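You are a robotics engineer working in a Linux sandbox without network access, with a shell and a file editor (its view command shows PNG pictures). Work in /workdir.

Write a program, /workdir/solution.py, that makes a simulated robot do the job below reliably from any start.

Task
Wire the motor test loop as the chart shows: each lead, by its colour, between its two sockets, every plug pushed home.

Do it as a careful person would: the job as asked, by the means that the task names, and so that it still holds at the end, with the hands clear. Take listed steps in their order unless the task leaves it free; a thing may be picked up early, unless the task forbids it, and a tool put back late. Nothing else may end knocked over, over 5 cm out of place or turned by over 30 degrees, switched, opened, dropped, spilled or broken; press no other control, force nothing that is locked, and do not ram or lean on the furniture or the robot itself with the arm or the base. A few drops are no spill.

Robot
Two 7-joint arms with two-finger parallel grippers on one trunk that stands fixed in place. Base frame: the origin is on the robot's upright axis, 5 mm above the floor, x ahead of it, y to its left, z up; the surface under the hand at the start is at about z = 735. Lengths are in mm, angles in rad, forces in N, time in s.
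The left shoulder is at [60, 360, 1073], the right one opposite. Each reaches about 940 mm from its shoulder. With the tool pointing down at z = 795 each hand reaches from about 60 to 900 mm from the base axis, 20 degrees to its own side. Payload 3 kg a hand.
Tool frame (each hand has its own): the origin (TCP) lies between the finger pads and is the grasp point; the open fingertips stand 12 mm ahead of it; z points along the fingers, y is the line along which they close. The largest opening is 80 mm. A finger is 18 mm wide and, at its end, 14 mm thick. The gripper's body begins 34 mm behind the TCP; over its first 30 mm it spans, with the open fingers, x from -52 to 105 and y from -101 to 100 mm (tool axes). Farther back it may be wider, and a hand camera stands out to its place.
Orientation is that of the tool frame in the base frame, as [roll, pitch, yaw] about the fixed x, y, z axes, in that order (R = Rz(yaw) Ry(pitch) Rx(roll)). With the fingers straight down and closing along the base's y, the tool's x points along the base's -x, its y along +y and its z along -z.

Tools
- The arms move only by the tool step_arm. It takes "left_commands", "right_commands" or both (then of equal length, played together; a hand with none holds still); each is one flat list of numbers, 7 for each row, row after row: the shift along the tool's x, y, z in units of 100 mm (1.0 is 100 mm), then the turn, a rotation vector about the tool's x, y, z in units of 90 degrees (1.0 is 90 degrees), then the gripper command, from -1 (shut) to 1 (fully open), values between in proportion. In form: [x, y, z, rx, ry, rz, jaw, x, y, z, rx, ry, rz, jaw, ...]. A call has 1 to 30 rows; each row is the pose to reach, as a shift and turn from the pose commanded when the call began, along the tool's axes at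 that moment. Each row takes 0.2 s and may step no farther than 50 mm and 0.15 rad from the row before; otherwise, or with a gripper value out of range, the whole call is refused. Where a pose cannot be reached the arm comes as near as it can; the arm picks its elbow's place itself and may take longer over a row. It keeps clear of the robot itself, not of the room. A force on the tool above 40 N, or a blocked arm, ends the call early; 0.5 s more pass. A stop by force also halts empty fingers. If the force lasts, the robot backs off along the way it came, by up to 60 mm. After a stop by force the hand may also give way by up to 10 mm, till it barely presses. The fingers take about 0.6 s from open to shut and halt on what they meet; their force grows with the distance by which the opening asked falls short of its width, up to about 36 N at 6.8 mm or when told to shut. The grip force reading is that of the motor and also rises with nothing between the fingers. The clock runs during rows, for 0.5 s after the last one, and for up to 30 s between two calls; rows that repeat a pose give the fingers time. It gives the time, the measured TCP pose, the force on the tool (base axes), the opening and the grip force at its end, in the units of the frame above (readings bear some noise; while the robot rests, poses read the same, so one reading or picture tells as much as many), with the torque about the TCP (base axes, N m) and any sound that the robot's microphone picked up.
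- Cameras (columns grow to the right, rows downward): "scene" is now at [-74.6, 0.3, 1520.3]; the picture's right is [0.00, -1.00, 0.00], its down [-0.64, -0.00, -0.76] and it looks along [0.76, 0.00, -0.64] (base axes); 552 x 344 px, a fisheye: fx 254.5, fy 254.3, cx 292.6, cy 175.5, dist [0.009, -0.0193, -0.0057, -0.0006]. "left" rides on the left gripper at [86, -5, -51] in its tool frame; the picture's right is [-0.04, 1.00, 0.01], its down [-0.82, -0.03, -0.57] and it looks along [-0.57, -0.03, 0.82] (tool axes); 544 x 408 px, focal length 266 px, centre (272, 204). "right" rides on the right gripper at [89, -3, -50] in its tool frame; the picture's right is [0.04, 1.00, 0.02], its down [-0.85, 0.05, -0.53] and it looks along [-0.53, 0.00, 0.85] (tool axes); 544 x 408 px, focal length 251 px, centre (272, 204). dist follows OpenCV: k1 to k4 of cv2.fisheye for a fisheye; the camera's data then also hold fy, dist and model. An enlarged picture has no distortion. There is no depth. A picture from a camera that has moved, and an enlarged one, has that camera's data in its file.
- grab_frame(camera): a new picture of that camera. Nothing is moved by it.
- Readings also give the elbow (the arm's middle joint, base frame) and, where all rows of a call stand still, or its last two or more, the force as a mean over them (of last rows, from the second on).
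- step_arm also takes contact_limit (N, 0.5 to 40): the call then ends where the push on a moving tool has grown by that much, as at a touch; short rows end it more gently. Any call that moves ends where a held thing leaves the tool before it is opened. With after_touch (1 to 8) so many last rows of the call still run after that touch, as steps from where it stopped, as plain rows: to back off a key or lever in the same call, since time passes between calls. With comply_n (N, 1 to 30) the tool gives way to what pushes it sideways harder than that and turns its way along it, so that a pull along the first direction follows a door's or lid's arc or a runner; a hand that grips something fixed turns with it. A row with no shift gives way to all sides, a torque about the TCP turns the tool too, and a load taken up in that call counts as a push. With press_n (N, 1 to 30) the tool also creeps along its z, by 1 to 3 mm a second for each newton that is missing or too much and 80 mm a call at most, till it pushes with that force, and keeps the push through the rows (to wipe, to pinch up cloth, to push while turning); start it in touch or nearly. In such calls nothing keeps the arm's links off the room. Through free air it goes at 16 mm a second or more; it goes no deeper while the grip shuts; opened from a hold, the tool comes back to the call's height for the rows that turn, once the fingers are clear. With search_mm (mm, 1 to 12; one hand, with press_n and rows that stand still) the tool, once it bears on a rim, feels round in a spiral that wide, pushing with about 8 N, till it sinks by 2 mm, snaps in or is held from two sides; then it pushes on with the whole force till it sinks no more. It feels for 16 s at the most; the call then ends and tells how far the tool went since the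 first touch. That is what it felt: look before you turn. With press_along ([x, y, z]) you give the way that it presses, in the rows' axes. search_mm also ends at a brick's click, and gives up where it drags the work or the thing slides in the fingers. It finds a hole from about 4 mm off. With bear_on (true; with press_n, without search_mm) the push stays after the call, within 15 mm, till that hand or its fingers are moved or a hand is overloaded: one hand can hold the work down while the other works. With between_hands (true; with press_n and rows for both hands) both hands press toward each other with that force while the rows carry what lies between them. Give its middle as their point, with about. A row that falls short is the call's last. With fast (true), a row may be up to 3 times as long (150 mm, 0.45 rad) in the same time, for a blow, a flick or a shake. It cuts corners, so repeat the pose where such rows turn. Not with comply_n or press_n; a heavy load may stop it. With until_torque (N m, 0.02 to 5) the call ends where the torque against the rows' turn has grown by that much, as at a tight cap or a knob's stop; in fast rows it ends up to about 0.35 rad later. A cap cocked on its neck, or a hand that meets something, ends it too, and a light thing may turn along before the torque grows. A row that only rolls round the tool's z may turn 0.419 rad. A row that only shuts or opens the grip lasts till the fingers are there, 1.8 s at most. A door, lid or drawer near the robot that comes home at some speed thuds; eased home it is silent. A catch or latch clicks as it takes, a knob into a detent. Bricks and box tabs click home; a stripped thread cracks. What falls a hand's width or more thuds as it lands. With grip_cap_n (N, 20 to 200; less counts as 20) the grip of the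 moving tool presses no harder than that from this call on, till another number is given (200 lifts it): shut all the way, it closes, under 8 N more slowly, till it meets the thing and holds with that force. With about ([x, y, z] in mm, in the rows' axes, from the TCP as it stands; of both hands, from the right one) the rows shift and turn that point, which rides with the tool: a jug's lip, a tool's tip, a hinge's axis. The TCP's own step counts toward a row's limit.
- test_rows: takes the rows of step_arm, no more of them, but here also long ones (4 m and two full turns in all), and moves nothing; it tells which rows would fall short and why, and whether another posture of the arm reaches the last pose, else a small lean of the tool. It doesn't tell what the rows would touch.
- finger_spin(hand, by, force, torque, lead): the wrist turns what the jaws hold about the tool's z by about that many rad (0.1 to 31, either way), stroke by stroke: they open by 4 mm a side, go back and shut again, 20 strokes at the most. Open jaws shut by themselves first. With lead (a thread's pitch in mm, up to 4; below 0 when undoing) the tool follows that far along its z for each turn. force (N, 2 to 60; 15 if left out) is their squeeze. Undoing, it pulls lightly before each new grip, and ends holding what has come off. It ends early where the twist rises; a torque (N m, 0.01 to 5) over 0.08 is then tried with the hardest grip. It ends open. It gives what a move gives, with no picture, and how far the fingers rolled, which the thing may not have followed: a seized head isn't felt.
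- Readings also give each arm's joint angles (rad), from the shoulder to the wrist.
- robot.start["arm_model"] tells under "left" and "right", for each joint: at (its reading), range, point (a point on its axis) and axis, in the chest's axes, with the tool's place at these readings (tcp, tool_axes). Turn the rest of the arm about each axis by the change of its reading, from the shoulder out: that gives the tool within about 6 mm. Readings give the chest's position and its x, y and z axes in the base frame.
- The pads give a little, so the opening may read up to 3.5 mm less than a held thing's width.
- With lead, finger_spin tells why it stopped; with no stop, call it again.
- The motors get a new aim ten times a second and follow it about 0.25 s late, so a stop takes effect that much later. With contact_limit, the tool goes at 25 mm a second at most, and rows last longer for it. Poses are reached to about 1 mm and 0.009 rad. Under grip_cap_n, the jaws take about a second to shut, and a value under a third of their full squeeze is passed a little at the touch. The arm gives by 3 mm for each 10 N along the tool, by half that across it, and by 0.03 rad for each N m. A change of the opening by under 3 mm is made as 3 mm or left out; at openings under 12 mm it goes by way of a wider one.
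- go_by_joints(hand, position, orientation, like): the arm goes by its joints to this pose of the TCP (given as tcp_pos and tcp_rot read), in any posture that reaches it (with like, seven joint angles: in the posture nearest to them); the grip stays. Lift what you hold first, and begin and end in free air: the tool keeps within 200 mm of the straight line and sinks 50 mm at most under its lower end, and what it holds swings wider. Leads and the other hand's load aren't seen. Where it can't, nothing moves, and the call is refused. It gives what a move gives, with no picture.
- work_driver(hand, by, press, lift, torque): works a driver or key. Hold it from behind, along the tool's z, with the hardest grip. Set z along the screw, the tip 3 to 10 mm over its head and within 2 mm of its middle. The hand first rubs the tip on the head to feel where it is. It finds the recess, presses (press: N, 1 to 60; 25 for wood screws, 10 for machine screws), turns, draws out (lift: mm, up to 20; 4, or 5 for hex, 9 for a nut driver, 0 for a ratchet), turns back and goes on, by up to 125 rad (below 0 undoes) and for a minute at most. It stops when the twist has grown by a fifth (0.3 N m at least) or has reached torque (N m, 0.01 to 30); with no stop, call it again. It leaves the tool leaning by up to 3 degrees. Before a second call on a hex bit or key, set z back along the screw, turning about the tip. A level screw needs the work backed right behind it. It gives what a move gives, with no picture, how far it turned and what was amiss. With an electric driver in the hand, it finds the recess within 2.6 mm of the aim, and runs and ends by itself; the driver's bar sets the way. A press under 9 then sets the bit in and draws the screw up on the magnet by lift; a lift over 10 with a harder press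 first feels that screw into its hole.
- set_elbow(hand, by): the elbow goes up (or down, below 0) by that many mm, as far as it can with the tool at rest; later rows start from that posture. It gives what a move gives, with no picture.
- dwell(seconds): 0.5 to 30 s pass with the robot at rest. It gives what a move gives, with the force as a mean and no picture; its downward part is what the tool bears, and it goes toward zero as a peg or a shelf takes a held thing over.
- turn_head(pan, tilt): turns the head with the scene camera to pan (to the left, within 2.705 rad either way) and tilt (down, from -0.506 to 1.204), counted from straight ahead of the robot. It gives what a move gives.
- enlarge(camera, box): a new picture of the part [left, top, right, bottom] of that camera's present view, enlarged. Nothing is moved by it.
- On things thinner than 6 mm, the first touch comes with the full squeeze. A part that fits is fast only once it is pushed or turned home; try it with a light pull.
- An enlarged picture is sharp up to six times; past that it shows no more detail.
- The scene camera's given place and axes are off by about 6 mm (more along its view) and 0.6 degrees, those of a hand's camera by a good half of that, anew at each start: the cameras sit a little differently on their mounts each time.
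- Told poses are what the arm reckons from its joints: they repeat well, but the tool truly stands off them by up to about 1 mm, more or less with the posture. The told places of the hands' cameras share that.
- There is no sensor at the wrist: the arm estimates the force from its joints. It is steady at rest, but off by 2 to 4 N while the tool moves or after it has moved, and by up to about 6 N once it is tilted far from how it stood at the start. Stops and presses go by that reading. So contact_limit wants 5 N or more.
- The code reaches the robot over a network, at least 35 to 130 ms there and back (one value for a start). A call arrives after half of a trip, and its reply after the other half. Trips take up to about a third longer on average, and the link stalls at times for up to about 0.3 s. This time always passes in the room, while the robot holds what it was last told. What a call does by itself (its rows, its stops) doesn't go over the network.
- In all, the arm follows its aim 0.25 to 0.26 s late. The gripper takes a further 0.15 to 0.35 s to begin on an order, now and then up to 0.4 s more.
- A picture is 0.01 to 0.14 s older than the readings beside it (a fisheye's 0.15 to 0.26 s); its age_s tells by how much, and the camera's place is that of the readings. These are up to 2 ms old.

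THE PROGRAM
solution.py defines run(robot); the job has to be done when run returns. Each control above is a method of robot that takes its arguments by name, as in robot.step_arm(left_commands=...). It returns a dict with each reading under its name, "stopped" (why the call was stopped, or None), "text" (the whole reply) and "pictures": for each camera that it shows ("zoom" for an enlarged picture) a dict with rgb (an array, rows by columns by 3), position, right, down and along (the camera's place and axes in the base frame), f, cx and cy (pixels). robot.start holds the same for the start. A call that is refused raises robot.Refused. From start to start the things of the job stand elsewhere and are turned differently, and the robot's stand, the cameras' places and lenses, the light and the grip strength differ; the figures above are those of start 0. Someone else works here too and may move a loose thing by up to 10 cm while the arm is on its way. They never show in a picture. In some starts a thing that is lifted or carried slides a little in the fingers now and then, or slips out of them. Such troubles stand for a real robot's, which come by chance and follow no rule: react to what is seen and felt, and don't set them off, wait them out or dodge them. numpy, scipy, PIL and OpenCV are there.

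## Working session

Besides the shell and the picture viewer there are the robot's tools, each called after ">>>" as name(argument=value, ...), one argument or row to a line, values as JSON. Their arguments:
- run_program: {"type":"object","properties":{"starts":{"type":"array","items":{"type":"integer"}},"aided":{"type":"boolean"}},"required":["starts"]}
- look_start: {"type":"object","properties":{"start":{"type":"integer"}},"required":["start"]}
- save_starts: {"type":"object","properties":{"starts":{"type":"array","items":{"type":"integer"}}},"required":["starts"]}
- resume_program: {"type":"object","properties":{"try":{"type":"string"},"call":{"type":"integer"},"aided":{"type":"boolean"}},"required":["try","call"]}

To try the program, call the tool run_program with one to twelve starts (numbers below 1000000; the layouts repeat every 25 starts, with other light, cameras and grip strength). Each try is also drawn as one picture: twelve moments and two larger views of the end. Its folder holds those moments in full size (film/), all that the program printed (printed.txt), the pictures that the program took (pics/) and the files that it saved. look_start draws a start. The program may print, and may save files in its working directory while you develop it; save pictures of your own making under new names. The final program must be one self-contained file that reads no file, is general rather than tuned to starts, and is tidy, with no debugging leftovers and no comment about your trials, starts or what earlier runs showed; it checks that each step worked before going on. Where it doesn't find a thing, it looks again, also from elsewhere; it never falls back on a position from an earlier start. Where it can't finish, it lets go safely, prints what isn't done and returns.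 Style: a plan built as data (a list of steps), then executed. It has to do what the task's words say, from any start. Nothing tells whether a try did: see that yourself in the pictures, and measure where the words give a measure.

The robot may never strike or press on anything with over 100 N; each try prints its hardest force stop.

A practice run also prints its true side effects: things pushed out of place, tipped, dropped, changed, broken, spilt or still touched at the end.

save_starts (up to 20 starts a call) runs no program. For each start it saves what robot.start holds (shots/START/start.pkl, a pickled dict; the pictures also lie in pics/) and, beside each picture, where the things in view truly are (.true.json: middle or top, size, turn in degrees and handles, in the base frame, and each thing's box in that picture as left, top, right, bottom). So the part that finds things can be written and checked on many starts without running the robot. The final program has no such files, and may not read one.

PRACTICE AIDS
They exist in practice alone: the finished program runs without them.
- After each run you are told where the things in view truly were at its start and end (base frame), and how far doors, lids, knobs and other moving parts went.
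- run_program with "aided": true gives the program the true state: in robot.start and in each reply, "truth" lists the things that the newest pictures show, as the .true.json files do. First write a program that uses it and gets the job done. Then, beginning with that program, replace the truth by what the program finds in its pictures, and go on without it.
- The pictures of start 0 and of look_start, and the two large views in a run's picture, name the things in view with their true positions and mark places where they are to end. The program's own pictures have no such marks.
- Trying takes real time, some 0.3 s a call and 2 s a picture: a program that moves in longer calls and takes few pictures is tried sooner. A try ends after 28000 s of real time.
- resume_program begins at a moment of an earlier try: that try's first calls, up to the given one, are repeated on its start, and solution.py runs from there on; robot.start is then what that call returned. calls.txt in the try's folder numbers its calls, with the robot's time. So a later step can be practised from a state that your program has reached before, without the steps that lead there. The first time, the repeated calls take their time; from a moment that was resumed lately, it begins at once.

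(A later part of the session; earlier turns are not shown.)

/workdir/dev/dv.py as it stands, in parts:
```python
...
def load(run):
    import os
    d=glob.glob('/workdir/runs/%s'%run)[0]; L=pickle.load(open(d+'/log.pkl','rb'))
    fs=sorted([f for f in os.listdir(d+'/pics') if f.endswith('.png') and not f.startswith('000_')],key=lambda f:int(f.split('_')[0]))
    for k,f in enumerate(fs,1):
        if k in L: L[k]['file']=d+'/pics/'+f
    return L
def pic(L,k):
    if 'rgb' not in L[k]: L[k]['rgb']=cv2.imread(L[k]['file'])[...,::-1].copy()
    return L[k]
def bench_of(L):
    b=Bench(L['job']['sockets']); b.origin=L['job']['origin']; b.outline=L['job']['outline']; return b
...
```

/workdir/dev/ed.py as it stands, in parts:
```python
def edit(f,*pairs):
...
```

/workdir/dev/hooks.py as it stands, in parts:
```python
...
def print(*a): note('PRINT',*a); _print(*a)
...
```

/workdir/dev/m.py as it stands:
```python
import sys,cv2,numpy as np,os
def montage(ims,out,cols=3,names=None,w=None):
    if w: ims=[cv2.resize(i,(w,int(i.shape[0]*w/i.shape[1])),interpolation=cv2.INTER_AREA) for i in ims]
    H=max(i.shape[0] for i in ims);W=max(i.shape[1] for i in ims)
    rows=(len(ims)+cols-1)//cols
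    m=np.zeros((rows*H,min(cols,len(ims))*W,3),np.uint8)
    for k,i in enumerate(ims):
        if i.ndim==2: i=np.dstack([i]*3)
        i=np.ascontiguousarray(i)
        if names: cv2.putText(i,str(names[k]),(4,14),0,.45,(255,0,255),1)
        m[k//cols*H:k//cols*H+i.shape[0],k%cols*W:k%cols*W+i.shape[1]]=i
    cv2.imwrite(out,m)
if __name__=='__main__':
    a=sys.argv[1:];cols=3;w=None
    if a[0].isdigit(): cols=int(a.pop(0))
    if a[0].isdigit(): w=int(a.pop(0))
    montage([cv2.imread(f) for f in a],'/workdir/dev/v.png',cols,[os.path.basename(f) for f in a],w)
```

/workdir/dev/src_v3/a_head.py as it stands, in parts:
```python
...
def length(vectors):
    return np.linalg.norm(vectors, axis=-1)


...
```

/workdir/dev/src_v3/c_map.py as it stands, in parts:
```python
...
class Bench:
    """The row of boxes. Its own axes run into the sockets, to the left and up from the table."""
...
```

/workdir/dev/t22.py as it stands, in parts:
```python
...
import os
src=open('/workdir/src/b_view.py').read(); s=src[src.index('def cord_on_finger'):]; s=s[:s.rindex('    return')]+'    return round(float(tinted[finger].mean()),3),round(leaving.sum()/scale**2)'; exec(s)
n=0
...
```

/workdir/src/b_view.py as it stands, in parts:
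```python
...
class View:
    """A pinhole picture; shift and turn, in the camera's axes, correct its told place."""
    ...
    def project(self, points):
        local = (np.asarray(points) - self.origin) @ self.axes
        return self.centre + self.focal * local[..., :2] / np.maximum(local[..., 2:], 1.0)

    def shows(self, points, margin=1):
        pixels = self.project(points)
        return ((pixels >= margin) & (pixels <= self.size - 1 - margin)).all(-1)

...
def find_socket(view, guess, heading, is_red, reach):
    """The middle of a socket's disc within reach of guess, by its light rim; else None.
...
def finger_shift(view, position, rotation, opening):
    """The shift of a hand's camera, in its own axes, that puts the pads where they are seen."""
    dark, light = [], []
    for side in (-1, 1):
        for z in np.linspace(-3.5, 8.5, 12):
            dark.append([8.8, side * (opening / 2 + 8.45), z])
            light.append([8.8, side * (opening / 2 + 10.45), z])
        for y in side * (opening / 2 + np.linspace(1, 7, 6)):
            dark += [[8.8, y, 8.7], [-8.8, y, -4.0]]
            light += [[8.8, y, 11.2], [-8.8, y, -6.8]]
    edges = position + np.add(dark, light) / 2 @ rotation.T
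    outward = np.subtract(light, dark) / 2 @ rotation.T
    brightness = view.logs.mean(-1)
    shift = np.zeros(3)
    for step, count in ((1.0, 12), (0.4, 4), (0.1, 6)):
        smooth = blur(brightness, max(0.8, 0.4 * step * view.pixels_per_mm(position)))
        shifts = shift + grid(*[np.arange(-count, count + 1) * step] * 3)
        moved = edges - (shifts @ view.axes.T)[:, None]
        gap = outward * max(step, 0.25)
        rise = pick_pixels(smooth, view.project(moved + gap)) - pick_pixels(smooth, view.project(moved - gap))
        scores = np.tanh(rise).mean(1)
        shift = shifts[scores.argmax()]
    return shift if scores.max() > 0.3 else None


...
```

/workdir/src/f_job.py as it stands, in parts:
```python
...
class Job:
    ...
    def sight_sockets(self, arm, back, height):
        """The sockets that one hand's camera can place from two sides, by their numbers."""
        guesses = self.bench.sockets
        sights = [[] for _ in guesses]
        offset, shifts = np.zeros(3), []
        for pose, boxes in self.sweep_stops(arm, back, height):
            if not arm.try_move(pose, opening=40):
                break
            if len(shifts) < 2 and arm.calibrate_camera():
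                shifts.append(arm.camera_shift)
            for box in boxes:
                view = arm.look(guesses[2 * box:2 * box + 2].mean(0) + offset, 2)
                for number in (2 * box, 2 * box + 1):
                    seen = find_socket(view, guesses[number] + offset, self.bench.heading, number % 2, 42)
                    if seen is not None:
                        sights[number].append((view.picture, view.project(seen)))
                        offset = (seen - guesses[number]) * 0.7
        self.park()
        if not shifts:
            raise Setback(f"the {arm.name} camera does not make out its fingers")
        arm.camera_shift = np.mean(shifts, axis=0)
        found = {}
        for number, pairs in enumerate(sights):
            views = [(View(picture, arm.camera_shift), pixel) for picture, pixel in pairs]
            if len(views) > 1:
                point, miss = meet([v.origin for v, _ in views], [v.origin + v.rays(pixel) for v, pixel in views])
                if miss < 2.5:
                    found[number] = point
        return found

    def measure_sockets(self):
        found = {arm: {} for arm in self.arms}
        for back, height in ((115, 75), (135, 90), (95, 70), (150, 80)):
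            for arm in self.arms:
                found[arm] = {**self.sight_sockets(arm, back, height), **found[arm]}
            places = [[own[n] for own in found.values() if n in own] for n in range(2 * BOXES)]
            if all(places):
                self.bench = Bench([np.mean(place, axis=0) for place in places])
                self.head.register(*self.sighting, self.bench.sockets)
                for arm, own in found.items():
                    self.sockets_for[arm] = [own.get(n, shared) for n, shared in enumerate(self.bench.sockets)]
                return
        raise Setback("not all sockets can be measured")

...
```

>>> save_starts(
  starts=[240,241,242,243,244,245,246,247,248,249,250,251,252,253,254,255,256,257,258,259],
)

```text
shots/240: start.pkl, pics/000_scene.true.json, pics/000_right.true.json, pics/000_left.true.json
shots/241: start.pkl, pics/000_scene.true.json, pics/000_right.true.json, pics/000_left.true.json
shots/242: start.pkl, pics/000_scene.true.json, pics/000_right.true.json, pics/000_left.true.json
shots/243: start.pkl, pics/000_scene.true.json, pics/000_right.true.json, pics/000_left.true.json
shots/244: start.pkl, pics/000_scene.true.json, pics/000_right.true.json, pics/000_left.true.json
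shots/245: start.pkl, pics/000_scene.true.json, pics/000_right.true.json, pics/000_left.true.json
shots/246: start.pkl, pics/000_scene.true.json, pics/000_right.true.json, pics/000_left.true.json
shots/247: start.pkl, pics/000_scene.true.json, pics/000_right.true.json, pics/000_left.true.json
shots/248: start.pkl, pics/000_scene.true.json, pics/000_right.true.json, pics/000_left.true.json
shots/249: start.pkl, pics/000_scene.true.json, pics/000_right.true.json, pics/000_left.true.json
shots/250: start.pkl, pics/000_scene.true.json, pics/000_right.true.json, pics/000_left.true.json
shots/251: start.pkl, pics/000_scene.true.json, pics/000_right.true.json, pics/000_left.true.json
shots/252: start.pkl, pics/000_scene.true.json, pics/000_right.true.json, pics/000_left.true.json
shots/253: start.pkl, pics/000_scene.true.json, pics/000_right.true.json, pics/000_left.true.json
shots/254: start.pkl, pics/000_scene.true.json, pics/000_right.true.json, pics/000_left.true.json
shots/255: start.pkl, pics/000_scene.true.json, pics/000_right.true.json, pics/000_left.true.json
shots/256: start.pkl, pics/000_scene.true.json, pics/000_right.true.json, pics/000_left.true.json
shots/257: start.pkl, pics/000_scene.true.json, pics/000_right.true.json, pics/000_left.true.json
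shots/258: start.pkl, pics/000_scene.true.json, pics/000_right.true.json, pics/000_left.true.json
shots/259: start.pkl, pics/000_scene.true.json, pics/000_right.true.json, pics/000_left.true.json
```

```bash
cd /workdir && head -c 700 shots/85/pics/000_scene.true.json | tr -d ' \n'; echo; cat > dev/t27.py <<'E'
exec(open('/workdir/dev/dv.py').read())
import json,os
R={c:[] for c in('scene','left','right')}
for d in glob.glob('/workdir/shots/*'):
    s=pickle.load(open(d+'/start.pkl','rb'))
    for c in R:
        p=s['pictures'][c]; v=View(p); T=json.load(open(d+'/pics/000_%s.true.json'%c)); T=T if isinstance(T,list) else [x for x in T.values() if isinstance(x,list)][0]; e=[]
        for o in T:
            if 'plug' not in o['name']: continue
            bx=[x for k,x in o.items() if 'box' in k][0]; l=(np.array(o.get('centre',o.get('middle')))-v.origin)@v.axes; r=length(l[:2])
            a=np.arctan2(r,l[2]); a=a*(1+sum(k*a**(2*i+2) for i,k in enumerate(p['dist']))) if c=='scene' else np.tan(a)
            e.append(np.degrees((np.reshape(bx,(2,2)).mean(0)-.5-v.centre)/v.focal-a*l[:2]/r))
        if len(e)>1: R[c].append([int(os.path.basename(d)),*np.median(e,0)])
np.set_printoptions(precision=2)
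for c,A in R.items():
    A=np.array(A); print(c,len(A),A[:,1:].mean(0),A[:,1:].std(0),A[np.argsort(-length(A[:,1:]))[:6]].round(1).tolist())
E
python3 dev/t27.py
```

```text
{"time_s":0.0,"things":[{"name":"redtestlead","centre":[680.0,159.0,746.0],"corners":[[585.0,341.0,749.0],[651.0,-33.0,749.0],[703.0,24.0,746.0],[585.0,341.0,749.0]],"top_z":749.0,"box":[147,198,238,236]},{"name":"redplug","centre":[567.0,356.0,749.0],"size":[11.0,11.0,50.0],"yaw":-156.0,"tilt":90,"foot_top_z":[744.0,755.0]},{"name":"redplug","centre":[636.0,-51.0,749.0],"size":[11.0,11.0,50.0],"yaw":139.0,"tilt":90,"foot_top_z":[744.0,755.0]},{"name":"yellowtestlead","centre":[572.0,-31.0,747.0],"corners":[[536.0,-241.0,749.0],[536.0,-241.0,749.0],[586.0,188.0,749.0],[586.0,188.0,749.0]],"top_z":749.0,Traceback (most recent call last):
  File "/workdir/dev/t27.py", line 10, in <module>
    bx=[x for k,x in o.items() if 'box' in k][0]; l=(np.array(o.get('centre',o.get('middle')))-v.origin)@v.axes; r=length(l[:2])
       ~~~~~~~~~~~~~~~~~~~~~~~~~~~~~~~~~~~~~~^^^
IndexError: list index out of range
```

```bash
cd /workdir && cp src/b_view.py /tmp/b_old.py && python3 - <<'E'
exec(open('dev/ed.py').read())
edit('src/b_view.py','((1.0, 12), (0.4, 4), (0.1, 6))','((1.0, 17), (0.4, 4), (0.1, 6))')
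edit('src/f_job.py','number % 2, 42)','number % 2, 56)',
'''    def measure_sockets(self):
''','''    def measure_sockets(self):
        """Sweep along the row with each hand's camera; every sweep betters the aim of the next."""
''',
'''**found[arm]}
''','''**found[arm]}
                offsets = [place - self.bench.sockets[n] for n, place in found[arm].items()]
                self.bench = Bench(self.bench.sockets + np.median(offsets or [0], axis=0))
''')
E
cat > dev/t28.py <<'E'
exec(open('/workdir/dev/dv.py').read())
import os
from multiprocessing import Pool
G=dict(globals()); exec(open('/tmp/b_old.py').read(),G); old=G['finger_shift']
def one(d):
    r=os.path.basename(d); L=load(r); b=bench_of(L); out=[]; n=0
    for k in(4,6,15,17):
        p=L.get(k)
        if not p or 'pose' not in p: continue
        v=View(pic(L,k)); a=old(v,*p['pose'],p['opening']); c=finger_shift(v,*p['pose'],p['opening'])
        if v.shows(p['pose'][0]) and((a is None)or(c is None)or length(a-c)>.3): out.append((r,k,a,c))
    for k in(5,7,8,10,12,14,16):
        p=L[k]; v=View(pic(L,k),p['shift'])
        for i,s in enumerate(b.sockets):
            if v.shows(s,70):
                a,c=[find_socket(v,s,b.heading,i%2,R) for R in(10,56)]; n+=1
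                if a is None or c is None or length(v.project(a)-v.project(c))>1.5: out.append((r,k,i,None if a is None else a-s,None if c is None else c-s))
    return out,n
with Pool(4) as P:
    R=P.map(one,[d for d in glob.glob('/workdir/runs/039*')+glob.glob('/workdir/runs/04[034]*') if '85' not in d])
print(sum(n for o,n in R))
for o,n in R:
    for x in o: print(x)
E
time python3 dev/t28.py
```

```text
358
('039_start61', 5, 1, None, None)
('039_start61', 10, 5, None, None)
('039_start60', 5, 1, None, None)
('039_start60', 12, 7, None, None)
('039_start60', 14, 9, None, None)
('044_start79', 5, 0, None, None)
('044_start79', 5, 1, None, None)
('044_start79', 7, 0, None, None)
('044_start79', 7, 1, None, None)
('044_start79', 8, 2, None, None)
('044_start79', 8, 3, None, None)
('044_start79', 10, 4, None, None)
('044_start79', 10, 5, None, None)
('044_start79', 12, 6, None, None)
('044_start79', 12, 7, None, None)
('044_start79', 14, 8, None, None)
('044_start79', 14, 9, None, None)
('040_start69', 16, 8, None, None)
('040_start74', 5, 1, None, None)
('040_start74', 7, 0, None, None)
('040_start74', 7, 1, None, None)
('040_start74', 10, 5, None, None)
real	1m46.732s
user	2m54.845s
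sys	0m26.841s
```

```bash
cd /workdir && ls && ls dev | head -100 && cat dev/build.sh && wc -l src/*.py && ls -d tries/* runs/* 2>/dev/null | tail -20
```

```text
__pycache__
dev
pics
runs
shots
solution.py
src
start0
build.sh
dv.py
e1.py
e2.py
e20.py
e21.py
e3.py
e30.py
e4.py
e40.py
e41.py
e42.py
e43.py
e44.py
e45.py
e5.py
e50.py
e51.py
e52.py
ed.py
hooks.py
lv.py
m.py
mont.py
p.py
scene0.png
scene1.png
scene2.png
src_v1
src_v2
src_v3
t1.py
t10.py
t11.py
t12.py
t13.py
t14.py
t15.py
t16.py
t17.py
t18.py
t19.py
t2.py
t20.py
t21.py
t22.py
t23.py
t24.py
t25.py
t26.py
t27.py
t28.py
t3.py
t4.py
t5.py
t6.py
t7.py
t8.py
t9.py
tp.py
tr.sh
v.png
v2.png
x1.py
xlib.py
z.py
#!/bin/bash
cd /workdir; if [ "$1" = final ]; then cat src/*.py > solution.py; else cat src/*.py dev/hooks.py "$@" > solution.py; fi; python3 -m py_compile solution.py && wc -l solution.py
   96 src/a_head.py
  235 src/b_view.py
  296 src/c_map.py
  281 src/d_arm.py
  371 src/e_plan.py
  604 src/f_job.py
 1883 total
runs/040_start69
runs/040_start70
runs/040_start71
runs/040_start72
runs/040_start73
runs/040_start74
runs/041_start74
runs/042_start74
runs/043_start75
runs/043_start76
runs/043_start77
runs/043_start78
runs/043_start81
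runs/043_start99
runs/044_start79
runs/044_start80
runs/044_start82
runs/044_start83
runs/044_start84
runs/044_start85
```

```bash
cd /workdir && cat src/a_head.py src/b_view.py
```

```text
"""Wire the motor test loop: every lead goes between the two sockets that the chart gives its colour.

Lengths are in mm and angles in rad, in the robot's base frame unless said otherwise.
"""
import heapq
import itertools
import re
from dataclasses import dataclass, field, replace

import cv2
import numpy as np
from scipy import ndimage, optimize, sparse
from scipy.sparse import csgraph
from scipy.spatial.transform import Rotation

UP = np.array([0.0, 0.0, 1.0])
COLOURS = ("red", "yellow", "green", "blue", "black")
BLACK, TABLE, OTHER, UNSEEN = 4, 5, 6, 7  # labels of a map; up to BLACK they are indices of COLOURS

# A plug, measured along its axis from the barrel's front face.
PIN, BARREL, CONE = 14.0, 28.0, 8.0
PLUG_RADIUS, PIN_RADIUS, CORD_RADIUS = 5.5, 1.9, 2.0
RIM_DEPTH = 4.1  # of the barrel below its axis, just beside the pin

# The boxes, whose front faces carry a black and a red socket each.
BOXES = 5
SOCKET_RADIUS, SOCKET_HEIGHT = 10.6, 33.5
BOX_WIDTH, BOX_DEPTH, BOX_HEIGHT, BOX_FITTING_HEIGHT = 102.0, 66.0, 76.0, 116.0
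ROUGH_TABLE_Z = 740.0  # only aims the first pictures


class Setback(Exception):
    """A step did not work."""


@dataclass
class Plug:
    colour: str
    front: np.ndarray  # middle of the barrel's front face
    heading: float  # the way that the pin points
    score: float = 0.0

    def behind(self, distance):
        return self.front - distance * along(self.heading)


def along(heading):
    """Level unit vector(s) for heading(s) about the upright axis."""
    heading = np.asarray(heading, float)
    return np.stack([np.cos(heading), np.sin(heading), np.zeros_like(heading)], -1)


def across(heading):
    """Level unit vector(s) to the left of the heading(s)."""
    return along(np.asarray(heading) + np.pi / 2)


def heading_of(vector):
    return np.arctan2(vector[..., 1], vector[..., 0])


def wrap(angle):
    return (angle + np.pi) % (2 * np.pi) - np.pi


def length(vectors):
    return np.linalg.norm(vectors, axis=-1)


def grid(*axes):
    """All combinations of the given values, one to a row."""
    return np.stack(np.meshgrid(*axes, indexing="ij"), -1).reshape(-1, len(axes)).astype(float)


def blur(image, sigma):
    return cv2.GaussianBlur(np.asarray(image, np.float32), (0, 0), sigma)


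def disc(radius):
    reach = np.arange(-int(radius), int(radius) + 1)
    return (np.hypot(*np.meshgrid(reach, reach)) <= radius).astype(np.uint8)


def grow(mask, radius):
    return cv2.dilate(mask.astype(np.uint8), disc(radius)) > 0


def shrink(mask, radius):
    return cv2.erode(mask.astype(np.uint8), disc(radius)) > 0


def pick_pixels(image, pixels):
    """Values of a one-channel image at (column, row) positions."""
    return ndimage.map_coordinates(image, [pixels[..., 1], pixels[..., 0]], order=1, mode="nearest")


# ---------------------------------------------------------------- pictures

class View:
    """A pinhole picture; shift and turn, in the camera's axes, correct its told place."""

    def __init__(self, picture, shift=(0, 0, 0), turn=(0, 0, 0)):
        axes = np.column_stack([picture[name] for name in ("right", "down", "along")])
        self.picture = picture
        self.rgb = np.asarray(picture["rgb"], np.float32)
        self.logs = np.log(self.rgb + 12)
        self.origin = np.asarray(picture["position"], float) + axes @ np.asarray(shift, float)
        self.axes = axes @ Rotation.from_rotvec(turn).as_matrix()
        self.focal = picture["f"]
        self.centre = np.array([picture["cx"], picture["cy"]]) - 0.5
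        self.size = np.array(self.rgb.shape[1::-1])

    def project(self, points):
        local = (np.asarray(points) - self.origin) @ self.axes
        return self.centre + self.focal * local[..., :2] / np.maximum(local[..., 2:], 1.0)

    def shows(self, points, margin=1):
        pixels = self.project(points)
        return ((pixels >= margin) & (pixels <= self.size - 1 - margin)).all(-1)

    def pixels_per_mm(self, point):
        return self.focal / ((point - self.origin) @ self.axes[:, 2])

    def rays(self, pixels):
        flat = (np.asarray(pixels) - self.centre) / self.focal
        rays = flat @ self.axes[:, :2].T + self.axes[:, 2]
        return rays / length(rays)[..., None]

    def on_plane(self, pixels, point, normal=UP):
        rays = self.rays(pixels)
        return self.origin + rays * ((point - self.origin) @ normal / (rays @ normal))[..., None]

    def resample(self, points):
        """The picture's colours at a two-dimensional array of points."""
        pixels = np.clip(self.project(points), -9, 9999).astype(np.float32)
        return cv2.remap(self.rgb, pixels, None, cv2.INTER_LINEAR, borderMode=cv2.BORDER_REPLICATE)


def meet(origins, points):
    """The point nearest to the sight lines from origins through points, and the widest miss."""
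    rays = np.subtract(points, origins)
    rays /= length(rays)[:, None]
    squash = np.eye(3) - rays[:, :, None] * rays[:, None, :]
    point = np.linalg.solve(squash.sum(0), np.einsum("nij,nj->i", squash, origins))
    return point, length(np.einsum("nij,nj->ni", squash, point - np.asarray(origins))).max()


def spot_contrast(image, radius):
    """How much round spots stand out from what lies to their left, to their right and above."""
    smooth = blur(image, 0.4 * radius)
    gap = int(round(1.7 * radius))
    around = [np.roll(smooth, shift, axis) for shift, axis in ((gap, 1), (-gap, 1), (gap, 0))]
    return smooth - np.max(around, axis=0)


def find_terminals(view, near, radius, pitches, gap):
    """Pixels of a level row of five pairs of a black and a red spot, from the left; else None.

    The row lies about as high and as far off as the point near. pitches bounds the step from
    pair to pair, and gap is the share of that step between the two spots of a pair.
    """
    size = radius * view.pixels_per_mm(near)
    red = spot_contrast(view.logs[..., 0] - view.logs[..., 1], size)
    dark = spot_contrast(-view.logs.max(-1), size)
    spots = []
    for contrast in (dark, red):
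        rows, columns = np.nonzero((contrast == ndimage.maximum_filter(contrast, int(3 * size)))
                                   & (contrast > 0.08))
        best = np.argsort(-contrast[rows, columns])[:150]
        pixels = np.column_stack([columns, rows])[best].astype(float)
        if len(pixels) < BOXES:
            return None
        spots.append((pixels, view.on_plane(pixels, near), contrast[rows, columns][best]))
    best_score, best_row = 0.0, None
    for first, last in itertools.permutations(spots[1][1][:60], 2):
        step = (last - first) / (BOXES - 1)
        pitch = length(step)
        if not pitches[0] < pitch < pitches[1] or step[1] > -0.75 * pitch:
            continue
        row, score, hits = np.zeros((2 * BOXES, 2)), 0.0, 0
        for side, (pixels, points, strength) in enumerate(spots):
            wanted = view.project(first + np.outer(np.arange(BOXES) - gap * (1 - side), step))
            misses = length(wanted[:, None] - pixels)
            nearest, hit = misses.argmin(1), misses.min(1) < 0.8 * size
            row[side::2] = np.where(hit[:, None], pixels[nearest], wanted)
            score += np.minimum(strength[nearest], 0.6)[hit].sum()
            hits += hit.sum()
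        if hits >= 2 * BOXES - 1 and score > best_score:
            best_score, best_row = score, row
    return best_row


def colour_misfits(view, pixels):
    """How far the tint at some pixels is from that of each of the COLOURS."""
    tints = np.array([[1.1, -0.1], [0.15, -1.2], [-0.7, -0.55], [-0.45, 0.6], [0.0, 0.0]])
    red, green, blue = (np.median(pick_pixels(view.logs[..., channel], pixels)) for channel in range(3))
    return length([red - green, blue - green] - tints)


def read_wiring(view, terminals):
    """For each colour, the two terminals of the chart from which its line hangs; else None."""
    spacing = length(terminals[1::2] - terminals[::2]).mean()
    ink = blur(view.logs.min(-1), 0.6)
    slants = grid(np.linspace(-0.5, 0.5, 41), [1.0])
    cost = np.zeros((len(terminals), len(COLOURS)))
    for number, terminal in enumerate(terminals):
        tracks = terminal + slants[:, None] * spacing * np.linspace(0.45, 1.2, 12)[:, None]
        cost[number] = colour_misfits(view, tracks[pick_pixels(ink, tracks[:, 5:]).mean(1).argmin()])
    colour_of = optimize.linear_sum_assignment(np.repeat(cost, 2, axis=1))[1] // 2
    if (colour_of != cost.argmin(1)).sum() > 1:
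        return None
    return {colour: np.flatnonzero(colour_of == i).tolist() for i, colour in enumerate(COLOURS)}


def find_socket(view, guess, heading, is_red, reach):
    """The middle of a socket's disc within reach of guess, by its light rim; else None.

    The sight line to it is exact; its distance is rough.
    """
    angles = np.arange(28) * np.pi / 14
    spokes = np.outer(np.cos(angles), across(heading)) + np.outer(np.sin(angles), UP)
    warmth = view.logs[..., 0] - view.logs[..., 1]
    scale = view.pixels_per_mm(guess)
    centre = guess
    for step, count, stretch in ((1.0, reach, 0.05), (0.3, 5, 0.012), (0.08, 5, 0.004)):
        offsets = grid(*[np.arange(-count, count + 1) * step] * 2, [0])
        tries = view.origin + (centre + offsets - view.origin) * (1 + stretch * np.arange(-3, 4))[:, None, None]
        tries = tries.reshape(-1, 1, 3)
        light = blur(view.logs[..., 1], max(0.6, 0.4 * step * scale))
        gap = max(0.7 * step, 0.8 / scale)
        outside, inside = (pick_pixels(light, view.project(tries + spokes * (SOCKET_RADIUS + side * gap)))
                           for side in (1, -1))
        red = pick_pixels(warmth, view.project(tries + spokes[::4] * 7)).mean(1) > 0.55
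        scores = np.tanh((outside - inside) / 0.4).mean(1) * (red == is_red)
        centre = tries[scores.argmax(), 0]
    whole = view.shows(centre + spokes * (SOCKET_RADIUS + 1)).all()
    return centre if whole and scores.max() > 0.6 else None


# Points on half of a plug's outline: ahead of the barrel's front, aside, and the outward direction.
NOSE_OUTLINE = np.array([(-6, 5.3, 0, 1), (-4.5, 5.3, 0, 1), (-3, 5.3, 0, 1), (-1.5, 5.3, 0, 1), (0, 4.3, 1, 0),
                         (0, 3.2, 1, 0), (5, 2, 0, 1), (11, 2, 0, 1), (PIN, 0.5, 1, 0)])
TAIL_OUTLINE = np.array([(-13, 5.3, 0, 1), (-17, 5.3, 0, 1), (-21, 5.3, 0, 1), (-23.5, 5.3, 0, 1), (-25.5, 5.3, 0, 1),
                         (-27, 4.6, -1, 0), (-29.5, 3.4, 0, 1), (-32, 3.1, 0, 1), (-38, 2, 0, 1)])


def fit_plug(view, colour, front, heading, outline, reach):
    """The barrel's front of a level plug of this colour, within reach of front along its axis; else None."""
    axes = np.array([along(heading), across(heading)])
    outline = np.vstack([outline, outline * [1, -1, 1, -1]])
    edges, outward = outline[:, :2] @ axes, outline[:, 2:] @ axes
    sights = front + edges - view.origin
    bulge = np.sqrt(PLUG_RADIUS ** 2 - outline[:, 1] ** 2) * (outline[:, 0] <= 0) * np.abs(sights @ axes[0] / sights[:, 2])
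    edges += np.outer(bulge * outline[:, 2], axes[0])
    tries = front + grid(np.arange(-reach, reach, 0.25), np.arange(-3, 3, 0.25)) @ axes
    outside, inside = (view.project(tries[:, None] + edges + side * 0.45 * outward) for side in (1, -1))
    channels = np.moveaxis(blur(np.sqrt(view.rgb), 1.0), -1, 0)
    contrast = length(np.stack([pick_pixels(c, outside) - pick_pixels(c, inside) for c in channels], -1))
    scores = np.sqrt(np.minimum(contrast / 6, 1)).mean(1)
    front = tries[scores.argmax()]
    misfits = colour_misfits(view, view.project(front + grid(outline[:4, 0], [-3.5, -1.5, 1.5, 3.5]) @ axes))
    return front if scores.max() > 0.45 and COLOURS[misfits.argmin()] == colour else None


def plug_pitch(view, front, heading):
    """How far a plug seen from above points upward, and a better place for its front.

    The more it points at the camera, the broader the barrel's face shows around the foot of the pin.
    """
    steps = np.arange(-6, 8, 0.05)
    middles, squashes = grid(np.arange(-3, 4, 0.05), np.arange(0, 0.9, 0.005)).T

    def edge(lanes, ahead):
        points = front + (grid(steps, lanes) @ [along(heading), across(heading)]).reshape(len(steps), -1, 3)
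        change = ndimage.gaussian_filter1d(np.sqrt(view.resample(points)), 3, axis=0, order=1)
        return np.interp(middles + ahead * squashes, steps, length(change).mean(1))

    pin, beside = np.linspace(-0.8, 0.8, 9), np.outer([-1, 1], np.linspace(2.5, 3.3, 6)).ravel()
    scores = edge(pin, -PIN_RADIUS) ** 1.5 * edge(beside, -RIM_DEPTH) * edge(beside, RIM_DEPTH)
    best = (scores / (edge(beside, 0) + 0.05)).argmax()
    sight = view.origin - front
    slant = np.arctan2(sight @ along(heading) - middles[best], sight[2])
    return np.arcsin(squashes[best] * np.cos(slant)) - slant, front + middles[best] * along(heading)


def finger_shift(view, position, rotation, opening):
    """The shift of a hand's camera, in its own axes, that puts the pads where they are seen."""
    dark, light = [], []
    for side in (-1, 1):
        for z in np.linspace(-3.5, 8.5, 12):
            dark.append([8.8, side * (opening / 2 + 8.45), z])
            light.append([8.8, side * (opening / 2 + 10.45), z])
        for y in side * (opening / 2 + np.linspace(1, 7, 6)):
            dark += [[8.8, y, 8.7], [-8.8, y, -4.0]]
            light += [[8.8, y, 11.2], [-8.8, y, -6.8]]
    edges = position + np.add(dark, light) / 2 @ rotation.T
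    outward = np.subtract(light, dark) / 2 @ rotation.T
    brightness = view.logs.mean(-1)
    shift = np.zeros(3)
    for step, count in ((1.0, 17), (0.4, 4), (0.1, 6)):
        smooth = blur(brightness, max(0.8, 0.4 * step * view.pixels_per_mm(position)))
        shifts = shift + grid(*[np.arange(-count, count + 1) * step] * 3)
        moved = edges - (shifts @ view.axes.T)[:, None]
        gap = outward * max(step, 0.25)
        rise = pick_pixels(smooth, view.project(moved + gap)) - pick_pixels(smooth, view.project(moved - gap))
        scores = np.tanh(rise).mean(1)
        shift = shifts[scores.argmax()]
    return shift if scores.max() > 0.3 else None


def cord_on_finger(view, colour, place):
    """Whether a cord hangs over a finger's pad. place maps points, with y outward from the pad, to the base frame.

    A coloured cord shows against the finger, a black one as a band of the right width that leaves it.
    """
    def silhouette(*ranges):
        corners = np.round(view.project(place(grid(*ranges)))).astype(np.int32)
        return cv2.fillConvexPoly(np.zeros(view.rgb.shape[:2], np.uint8), cv2.convexHull(corners), 1) > 0

    pad, finger = silhouette([-8, 8], [1, 8], [-4, 8.5]), silhouette([-8, 8], [1, 11], [-5, 8.5])
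    scale, logs = view.pixels_per_mm(place(np.zeros(3))), blur(view.logs, 1.0)
    if not pad.any():
        return False
    if colour != "black":
        return (np.ptp(logs[finger] - np.median(logs[finger], axis=0), axis=-1) > 0.45).mean() > 0.1
    dark = (logs.max(-1) < np.median(logs[pad]) + 0.4) & ~grow(finger, 2.5 * scale)
    band = shrink(dark, 0.7 * CORD_RADIUS * scale) & ~grow(shrink(dark, 2 * CORD_RADIUS * scale), 8 * scale)
    parts = ndimage.label(band)[0]
    return np.isin(parts, parts[band & grow(finger, 6 * scale)]).sum() > 20 * scale ** 2
```

```bash
cd /workdir && cat src/f_job.py | sed -n 1,330p
```

```text
# ---------------------------------------------------------------- the job

LOOK_OPENING, LOOK_TILT = 60.0, np.radians(40)
PUSHES = ((26, 0.0), (28, 0.035), (28, -0.07), (30, 0.035))  # the force, and how far the hand leans meanwhile
# Where the pin is aimed, to the left of the hole and above it; the plug is looked at anew before each group.
AIMS = (((0, 0), (0, -2.2), (0, 2.2)), ((0, 0), (2, 0), (-2, 0)), ((0, -4.4), (0, 4.4)))
CAUGHT_DEPTH, GUIDED_DEPTH = 2.2, 6.0  # of a pin that has found its hole, and of one that only needs pushing
LARGEST_GAP = 3.0  # that a picture may show between a box and a plug that has snapped in
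FACE_HIDDEN_TILT = np.radians(48.6)  # a held plug that is level only beyond this tilt hides its face from the camera
MOST_TRANSFERS = 45


@dataclass(frozen=True)
class Hold:
    """A plug as it was taken from the table."""
    arm: Arm
    colour: str
    front: np.ndarray  # of the barrel, in the tool's axes
    tilt: float  # of the hand


def sits_within(tilt, level_tilt, down, up):
    """Whether a held plug is level at most so many degrees beyond tilt, and short of the least usual one."""
    return PLUG_TILTS[0] - np.radians(up) < level_tilt < min(tilt + np.radians(down), FACE_HIDDEN_TILT)


class Job:
    """The robot, what it has found out, and the steps that it can take."""

    def __init__(self, robot):
        self.robot = robot
        self.head = Head(robot)
        self.arms = [Arm(robot, "left"), Arm(robot, "right")]
        self.bench = None
        self.skyline = None
        self.sighting = None  # the picture in which the boxes were found, and the sockets' pixels
        self.leads = []
        self.sockets_for = {}  # arm -> the sockets' places as that arm reckons them
        self.transfers_left = MOST_TRANSFERS

    @property
    def inward(self):
        return along(self.bench.heading)

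    @property
    def seated(self):
        return {socket: seat for lead in self.leads for socket, seat in lead.seated.items()}

    @property
    def unconnected(self):
        done = [lead.colour for lead in self.leads if lead.is_connected]
        return [colour for colour in COLOURS if colour not in done]

    def facing_boxes(self, arm, position, tilt):
        return Pose(position, arm.wrist_heading(self.bench.heading, position), tilt)

    def park(self, but=None):
        table_z, inward = (self.bench.table_z, self.inward) if self.bench else (ROUGH_TABLE_Z, along(0))
        for arm in self.arms:
            if arm is not but:
                arm.park(table_z + CLEAR_HEIGHT, -inward)

    # Finding things

    def find_boxes(self):
        for pan, tilt in ((0.04, 0.68), (0.15, 0.62), (-0.1, 0.72), (0.45, 0.68), (-0.4, 0.68)):
            self.head.aim(pan, tilt)
            near = 800 * along(pan) + (ROUGH_TABLE_Z + SOCKET_HEIGHT) * UP
            view = self.head.look(near, 2.6)
            pixels = find_terminals(view, near, SOCKET_RADIUS, (112, 152), 0.365)
            if pixels is not None:
                self.bench = Bench(view.on_plane(pixels, near))
                self.sighting = view.picture, pixels
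                return
        raise Setback("the row of boxes is not to be seen")

    def read_chart(self):
        for aside, zoom in ((0, 3.6), (100, 5), (-100, 5), (0, 5), (280, 3.6), (-280, 3.6)):
            near = self.bench.world([280, aside, 170])
            view = self.head.look(near, zoom)
            terminals = find_terminals(view, near, 7.0, (62, 104), 0.42)
            wiring = terminals is not None and read_wiring(view, terminals)
            if wiring:
                self.leads = [Lead(colour, sockets) for colour, sockets in wiring.items()]
                return
        raise Setback("the chart cannot be read")

    def sweep_stops(self, arm, back, height):
        """Poses along the row, from the arm's own end, each with the boxes to either side of it."""
        middles = self.bench.local(self.bench.sockets)[:, 1].reshape(BOXES, 2).mean(1)
        stops = np.r_[middles[0] + 45, (middles[1:] + middles[:-1]) / 2, middles[-1] - 45]
        for stop, aside in list(enumerate(stops))[::arm.side]:
            pose = self.facing_boxes(arm, self.bench.world([-back, aside, height]), LOOK_TILT)
            if arm.strain(pose.position, pose.heading, pose.tilt) < 1:
                yield pose, [box for box in (stop - 1, stop)[::arm.side] if 0 <= box < BOXES]

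    def sight_sockets(self, arm, back, height):
        """The sockets that one hand's camera can place from two sides, by their numbers."""
        guesses = self.bench.sockets
        sights = [[] for _ in guesses]
        offset, shifts = np.zeros(3), []
        for pose, boxes in self.sweep_stops(arm, back, height):
            if not arm.try_move(pose, opening=40):
                break
            if len(shifts) < 2 and arm.calibrate_camera():
                shifts.append(arm.camera_shift)
            for box in boxes:
                view = arm.look(guesses[2 * box:2 * box + 2].mean(0) + offset, 2)
                for number in (2 * box, 2 * box + 1):
                    seen = find_socket(view, guesses[number] + offset, self.bench.heading, number % 2, 56)
                    if seen is not None:
                        sights[number].append((view.picture, view.project(seen)))
                        offset = (seen - guesses[number]) * 0.7
        self.park()
        if not shifts:
            raise Setback(f"the {arm.name} camera does not make out its fingers")
        arm.camera_shift = np.mean(shifts, axis=0)
        found = {}
        for number, pairs in enumerate(sights):
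            views = [(View(picture, arm.camera_shift), pixel) for picture, pixel in pairs]
            if len(views) > 1:
                point, miss = meet([v.origin for v, _ in views], [v.origin + v.rays(pixel) for v, pixel in views])
                if miss < 2.5:
                    found[number] = point
        return found

    def measure_sockets(self):
        """Sweep along the row with each hand's camera; every sweep betters the aim of the next."""
        found = {arm: {} for arm in self.arms}
        for back, height in ((115, 75), (135, 90), (95, 70), (150, 80)):
            for arm in self.arms:
                found[arm] = {**self.sight_sockets(arm, back, height), **found[arm]}
                offsets = [place - self.bench.sockets[n] for n, place in found[arm].items()]
                self.bench = Bench(self.bench.sockets + np.median(offsets or [0], axis=0))
            places = [[own[n] for own in found.values() if n in own] for n in range(2 * BOXES)]
            if all(places):
                self.bench = Bench([np.mean(place, axis=0) for place in places])
                self.head.register(*self.sighting, self.bench.sockets)
                for arm, own in found.items():
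                    self.sockets_for[arm] = [own.get(n, shared) for n, shared in enumerate(self.bench.sockets)]
                return
        raise Setback("not all sockets can be measured")

    def survey(self, arm=None):
        """Map the table with the scene camera, or one side of it with that arm's camera."""
        self.park()
        bench, hulls = self.bench, self.seated_hulls()
        if arm is None:
            views = [self.head.look(bench.world([-130, aside, 0]), 5.2) for aside in (60, -230, 360)]
        else:
            middle = bench.world([-140, 55 + arm.side * 190, 0])
            arm.move(self.facing_boxes(arm, middle + 350 * UP, np.radians(35)), opening=80)
            views = [arm.look(middle + aside * bench.axes[1], 2) for aside in (0, -220, 220)]
            hulls += [arm.to_base(finger) for finger in finger_hulls(arm.opening)]
            self.park()
        corners = bench.world(grid([-420, 75], [-460, 580], [0]))
        if bench.outline is None:
            bench.outline = TableMap(bench, views, corners, 1.0, 3.5).table_outline()
        table = TableMap(bench, views, corners, 1.0, 3.5, hulls)
        self.skyline = Skyline(bench, table, self.seated)
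        return table

    def feel_table(self):
        """Better the table's height: each hand touches the freest spot on its side."""
        survey, bench, rises = self.survey(), self.bench, []
        free = survey.distances_to(survey.labels != TABLE)
        for arm in self.arms:
            spots = bench.world(grid(np.arange(-250, -80, 10), arm.side * np.arange(0, 330, 10), [FINGER_TIP]))
            spot = spots[survey.at(free, spots).argmax()]
            pose = Pose(spot, arm.wrist_heading(bench.heading + np.pi, spot), 0.0)
            rises.append(self.touch_down(arm, pose, 15, 8))
            self.park()
        if np.ptp(rises) > 3:
            rises = [min(rises)]
        bench.origin = bench.origin + np.mean(rises) * UP

    def seated_hulls(self):
        plug = grid([-BARREL - CONE, 0], [-7, 7], [-7, 7]) @ self.bench.axes
        return [self.bench.sockets[socket] + plug for socket in self.seated]

    def reach(self, arm, pose, opening):
        """Take an empty hand to a pose, over the top of everything unless the straight way is free."""
        if arm.is_cramped:
            self.park()
        over = max(self.bench.table_z + CLEAR_HEIGHT, pose.position[2])
        detour = [arm.aim.at_z(max(over, arm.aim.position[2])), pose.at_z(over)]
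        arm.move(*([] if arm.passes(self.skyline, [arm.aim, pose], opening) else detour), pose, opening=opening)

    def look_pose(self, grasp):
        """A pose above a grasp from which the hand's camera has it in the middle of the picture."""
        arm = grasp.arm
        sight = arm.camera_place + 165 * arm.camera_axes[:, 2]
        pose = replace(grasp.pose, position=grasp.point - grasp.pose.axes @ sight)
        while not arm.passes(self.skyline, [pose, grasp.pose.at_z(pose.position[2])], LOOK_OPENING):
            pose = pose.shifted(12 * UP)
        return pose

    def look_closely(self, grasp):
        arm = grasp.arm
        self.reach(arm, self.look_pose(grasp), LOOK_OPENING)
        hulls = [arm.to_base(finger) for finger in finger_hulls(arm.opening)] + self.seated_hulls()
        corners = grasp.point + grid([-110, 110], [-110, 110], [0])
        return TableMap(self.bench, [arm.look(grasp.point, 1.7)], corners, 0.5, grasp.point[2] - self.bench.table_z, hulls)

    # Handling a lead

    def seat_next_plug(self):
        """Bring one more plug home; leads that cannot be taken as they lie are laid out first."""
        while self.transfers_left > 0:
            self.transfers_left -= 1
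            transfer = self.choose_transfer()
            lead, arm = transfer.planner.lead, transfer.grasp.arm
            arm.sounds.clear()
            lead.tries += 1
            try:
                transfer = self.confirm(transfer)
                self.carry_out(transfer)
            except Setback as setback:
                print(f"{lead.colour} lead: {setback}; trying again")
                lead.setbacks.append(transfer.grasp)
                self.give_up(transfer)
            if transfer.socket not in lead.seated:
                self.shake_off(arm, lead.colour)
            if arm.last_heard("pop"):
                for seat in self.seated.values():
                    seat.is_doubted = True
                self.inspect()
            elif transfer.socket in lead.seated:
                self.check_seat(lead, transfer.socket)
            if transfer.socket in lead.seated:
                for lead in self.leads:
                    lead.tries = 0
                return
        raise Setback("the leads have been moved often enough")

    def choose_transfer(self):
        for onlooker in (None, *self.arms):
            survey = self.survey(onlooker)
            offers = [Planner(survey, self.skyline, self.arms, lead).offers() for lead in self.leads if lead.open_sockets]
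            transfer = self.first_in_reach(t for _, t in heapq.merge(*offers, key=lambda offer: offer[0]) if t)
            if transfer:
                return transfer
        raise Setback("no lead can be taken as it lies")

    def first_in_reach(self, transfers):
        for transfer in itertools.islice(transfers, 25):
            grasp = transfer.grasp
            stroke = [] if transfer.socket is None else [transfer.way[-1].shifted(STANDOFF * self.inward - 15 * UP)]
            if grasp.arm.can_follow([self.look_pose(grasp), grasp.pose, *transfer.way, *stroke]):
                return transfer
        return None

    def confirm(self, transfer):
        """Look from the hand and fit the transfer to what lies there now."""
        if transfer.grasp.is_rake:
            return transfer
        for _ in range(3):
            planned = transfer.grasp
            transfer = self.first_in_reach(transfer.planner.revised(transfer, self.look_closely(planned)))
            if transfer is None:
                raise Setback("seen from close by, it cannot be taken there")
            if length(transfer.grasp.point - planned.point) < 36:
                return transfer
        raise Setback("it does not lie where it was seen")

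    def carry_out(self, transfer):
        grasp, arm, way = transfer.grasp, transfer.grasp.arm, transfer.way
        rise = self.touch_down(arm, grasp.pose, grasp.opening, 3)
        if rise > (3.0 if grasp.on_barrel else 2.0):
            raise Setback("a finger came down on something")
        for lead in self.leads:
            lead.moved_last = lead is transfer.planner.lead
        if grasp.is_rake:
            self.rake(arm, way[0].shifted(rise * UP))
            return
        arm.set_opening(0)
        self.check_hold(grasp)
        if transfer.socket is None:
            self.draw_out(grasp, *way[:2])
            arm.move(*way[2:-1], step=14)
            self.lay_down(arm, way[-1])
        else:
            hold = self.suit_grip(grasp, transfer.planner.lead.colour, min(rise, 1))
            self.draw_out(grasp, *way[:2])
            arm.move(*way[2:], step=14)
            self.check_hold(grasp)
            self.plug_in(hold, transfer.planner.lead, transfer.socket)

    def suit_grip(self, grasp, colour, rise):
        """Take a plug anew, at a tilt that suits it, as long as it is seen to lie propped up by a cord."""
        arm = grasp.arm
        front = grasp.point + rise * UP + GRIP_BEHIND * along(grasp.pose.heading)
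        for tries_left in (3, 2, 1, 0):
            hold = Hold(arm, colour, arm.to_tool(front) * [1, 0, 1], arm.tilt)
            sighting = tries_left and self.sight_plug(hold)
            if not sighting or sits_within(grasp.pose.tilt, sighting[1], 11, 9):
                break
            tilt = np.clip(arm.tilt + PLUG_TILTS.mean() - sighting[1], 0, PLUG_TILTS[1])
            pose = arm.aim.leaned(tilt - arm.aim.tilt, grasp.point)
            pose = pose.at_z(arm.aim.position[2] + finger_drop(tilt) - finger_drop(arm.aim.tilt))
            if abs(tilt - arm.tilt) < 0.05 or not self.has_room(arm, pose):
                break
            arm.set_opening(16)
            arm.try_move(pose, contact_limit=SNAG_FORCE)
            arm.set_opening(0)
            self.check_hold(grasp)
        return hold

    def touch_down(self, arm, pose, opening, doubt):
        """Feel for the table with the fingers, slowly within doubt of pose; gives how much higher it is."""
        z = np.clip(arm.aim.position[2] - self.bench.table_z, CARRY_HEIGHT, CLEAR_HEIGHT) + self.bench.table_z
        self.reach(arm, pose.at_z(z), opening)
        arm.move(pose.at_z(self.bench.table_z + CARRY_HEIGHT), step=30)
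        arm.move(pose.shifted(14 * UP), step=4)
        arm.take_measured_as_aim()
        arm.try_move(pose.shifted(doubt * UP), step=2, contact_limit=TOUCH_FORCE)
        arm.try_move(pose.shifted(-(doubt + 1) * UP), step=0.8, contact_limit=TOUCH_FORCE)
        return arm.position[2] - pose.position[2]

    def draw_out(self, grasp, above, goal):
        """Lift the lead and take it to goal; it is put back if it holds the hand back twice."""
        arm = grasp.arm
        for _ in range(2):
            lifted = arm.aim.at_z(max(above.position[2], arm.position[2]))
            arrived = arm.try_move(lifted, goal, step=25, contact_limit=SNAG_FORCE)
            self.check_hold(grasp)
            if arrived:
                return
        arm.try_move(grasp.pose.at_z(min(above.position[2], arm.position[2])), step=14)
        self.lay_down(arm, grasp.pose)
```

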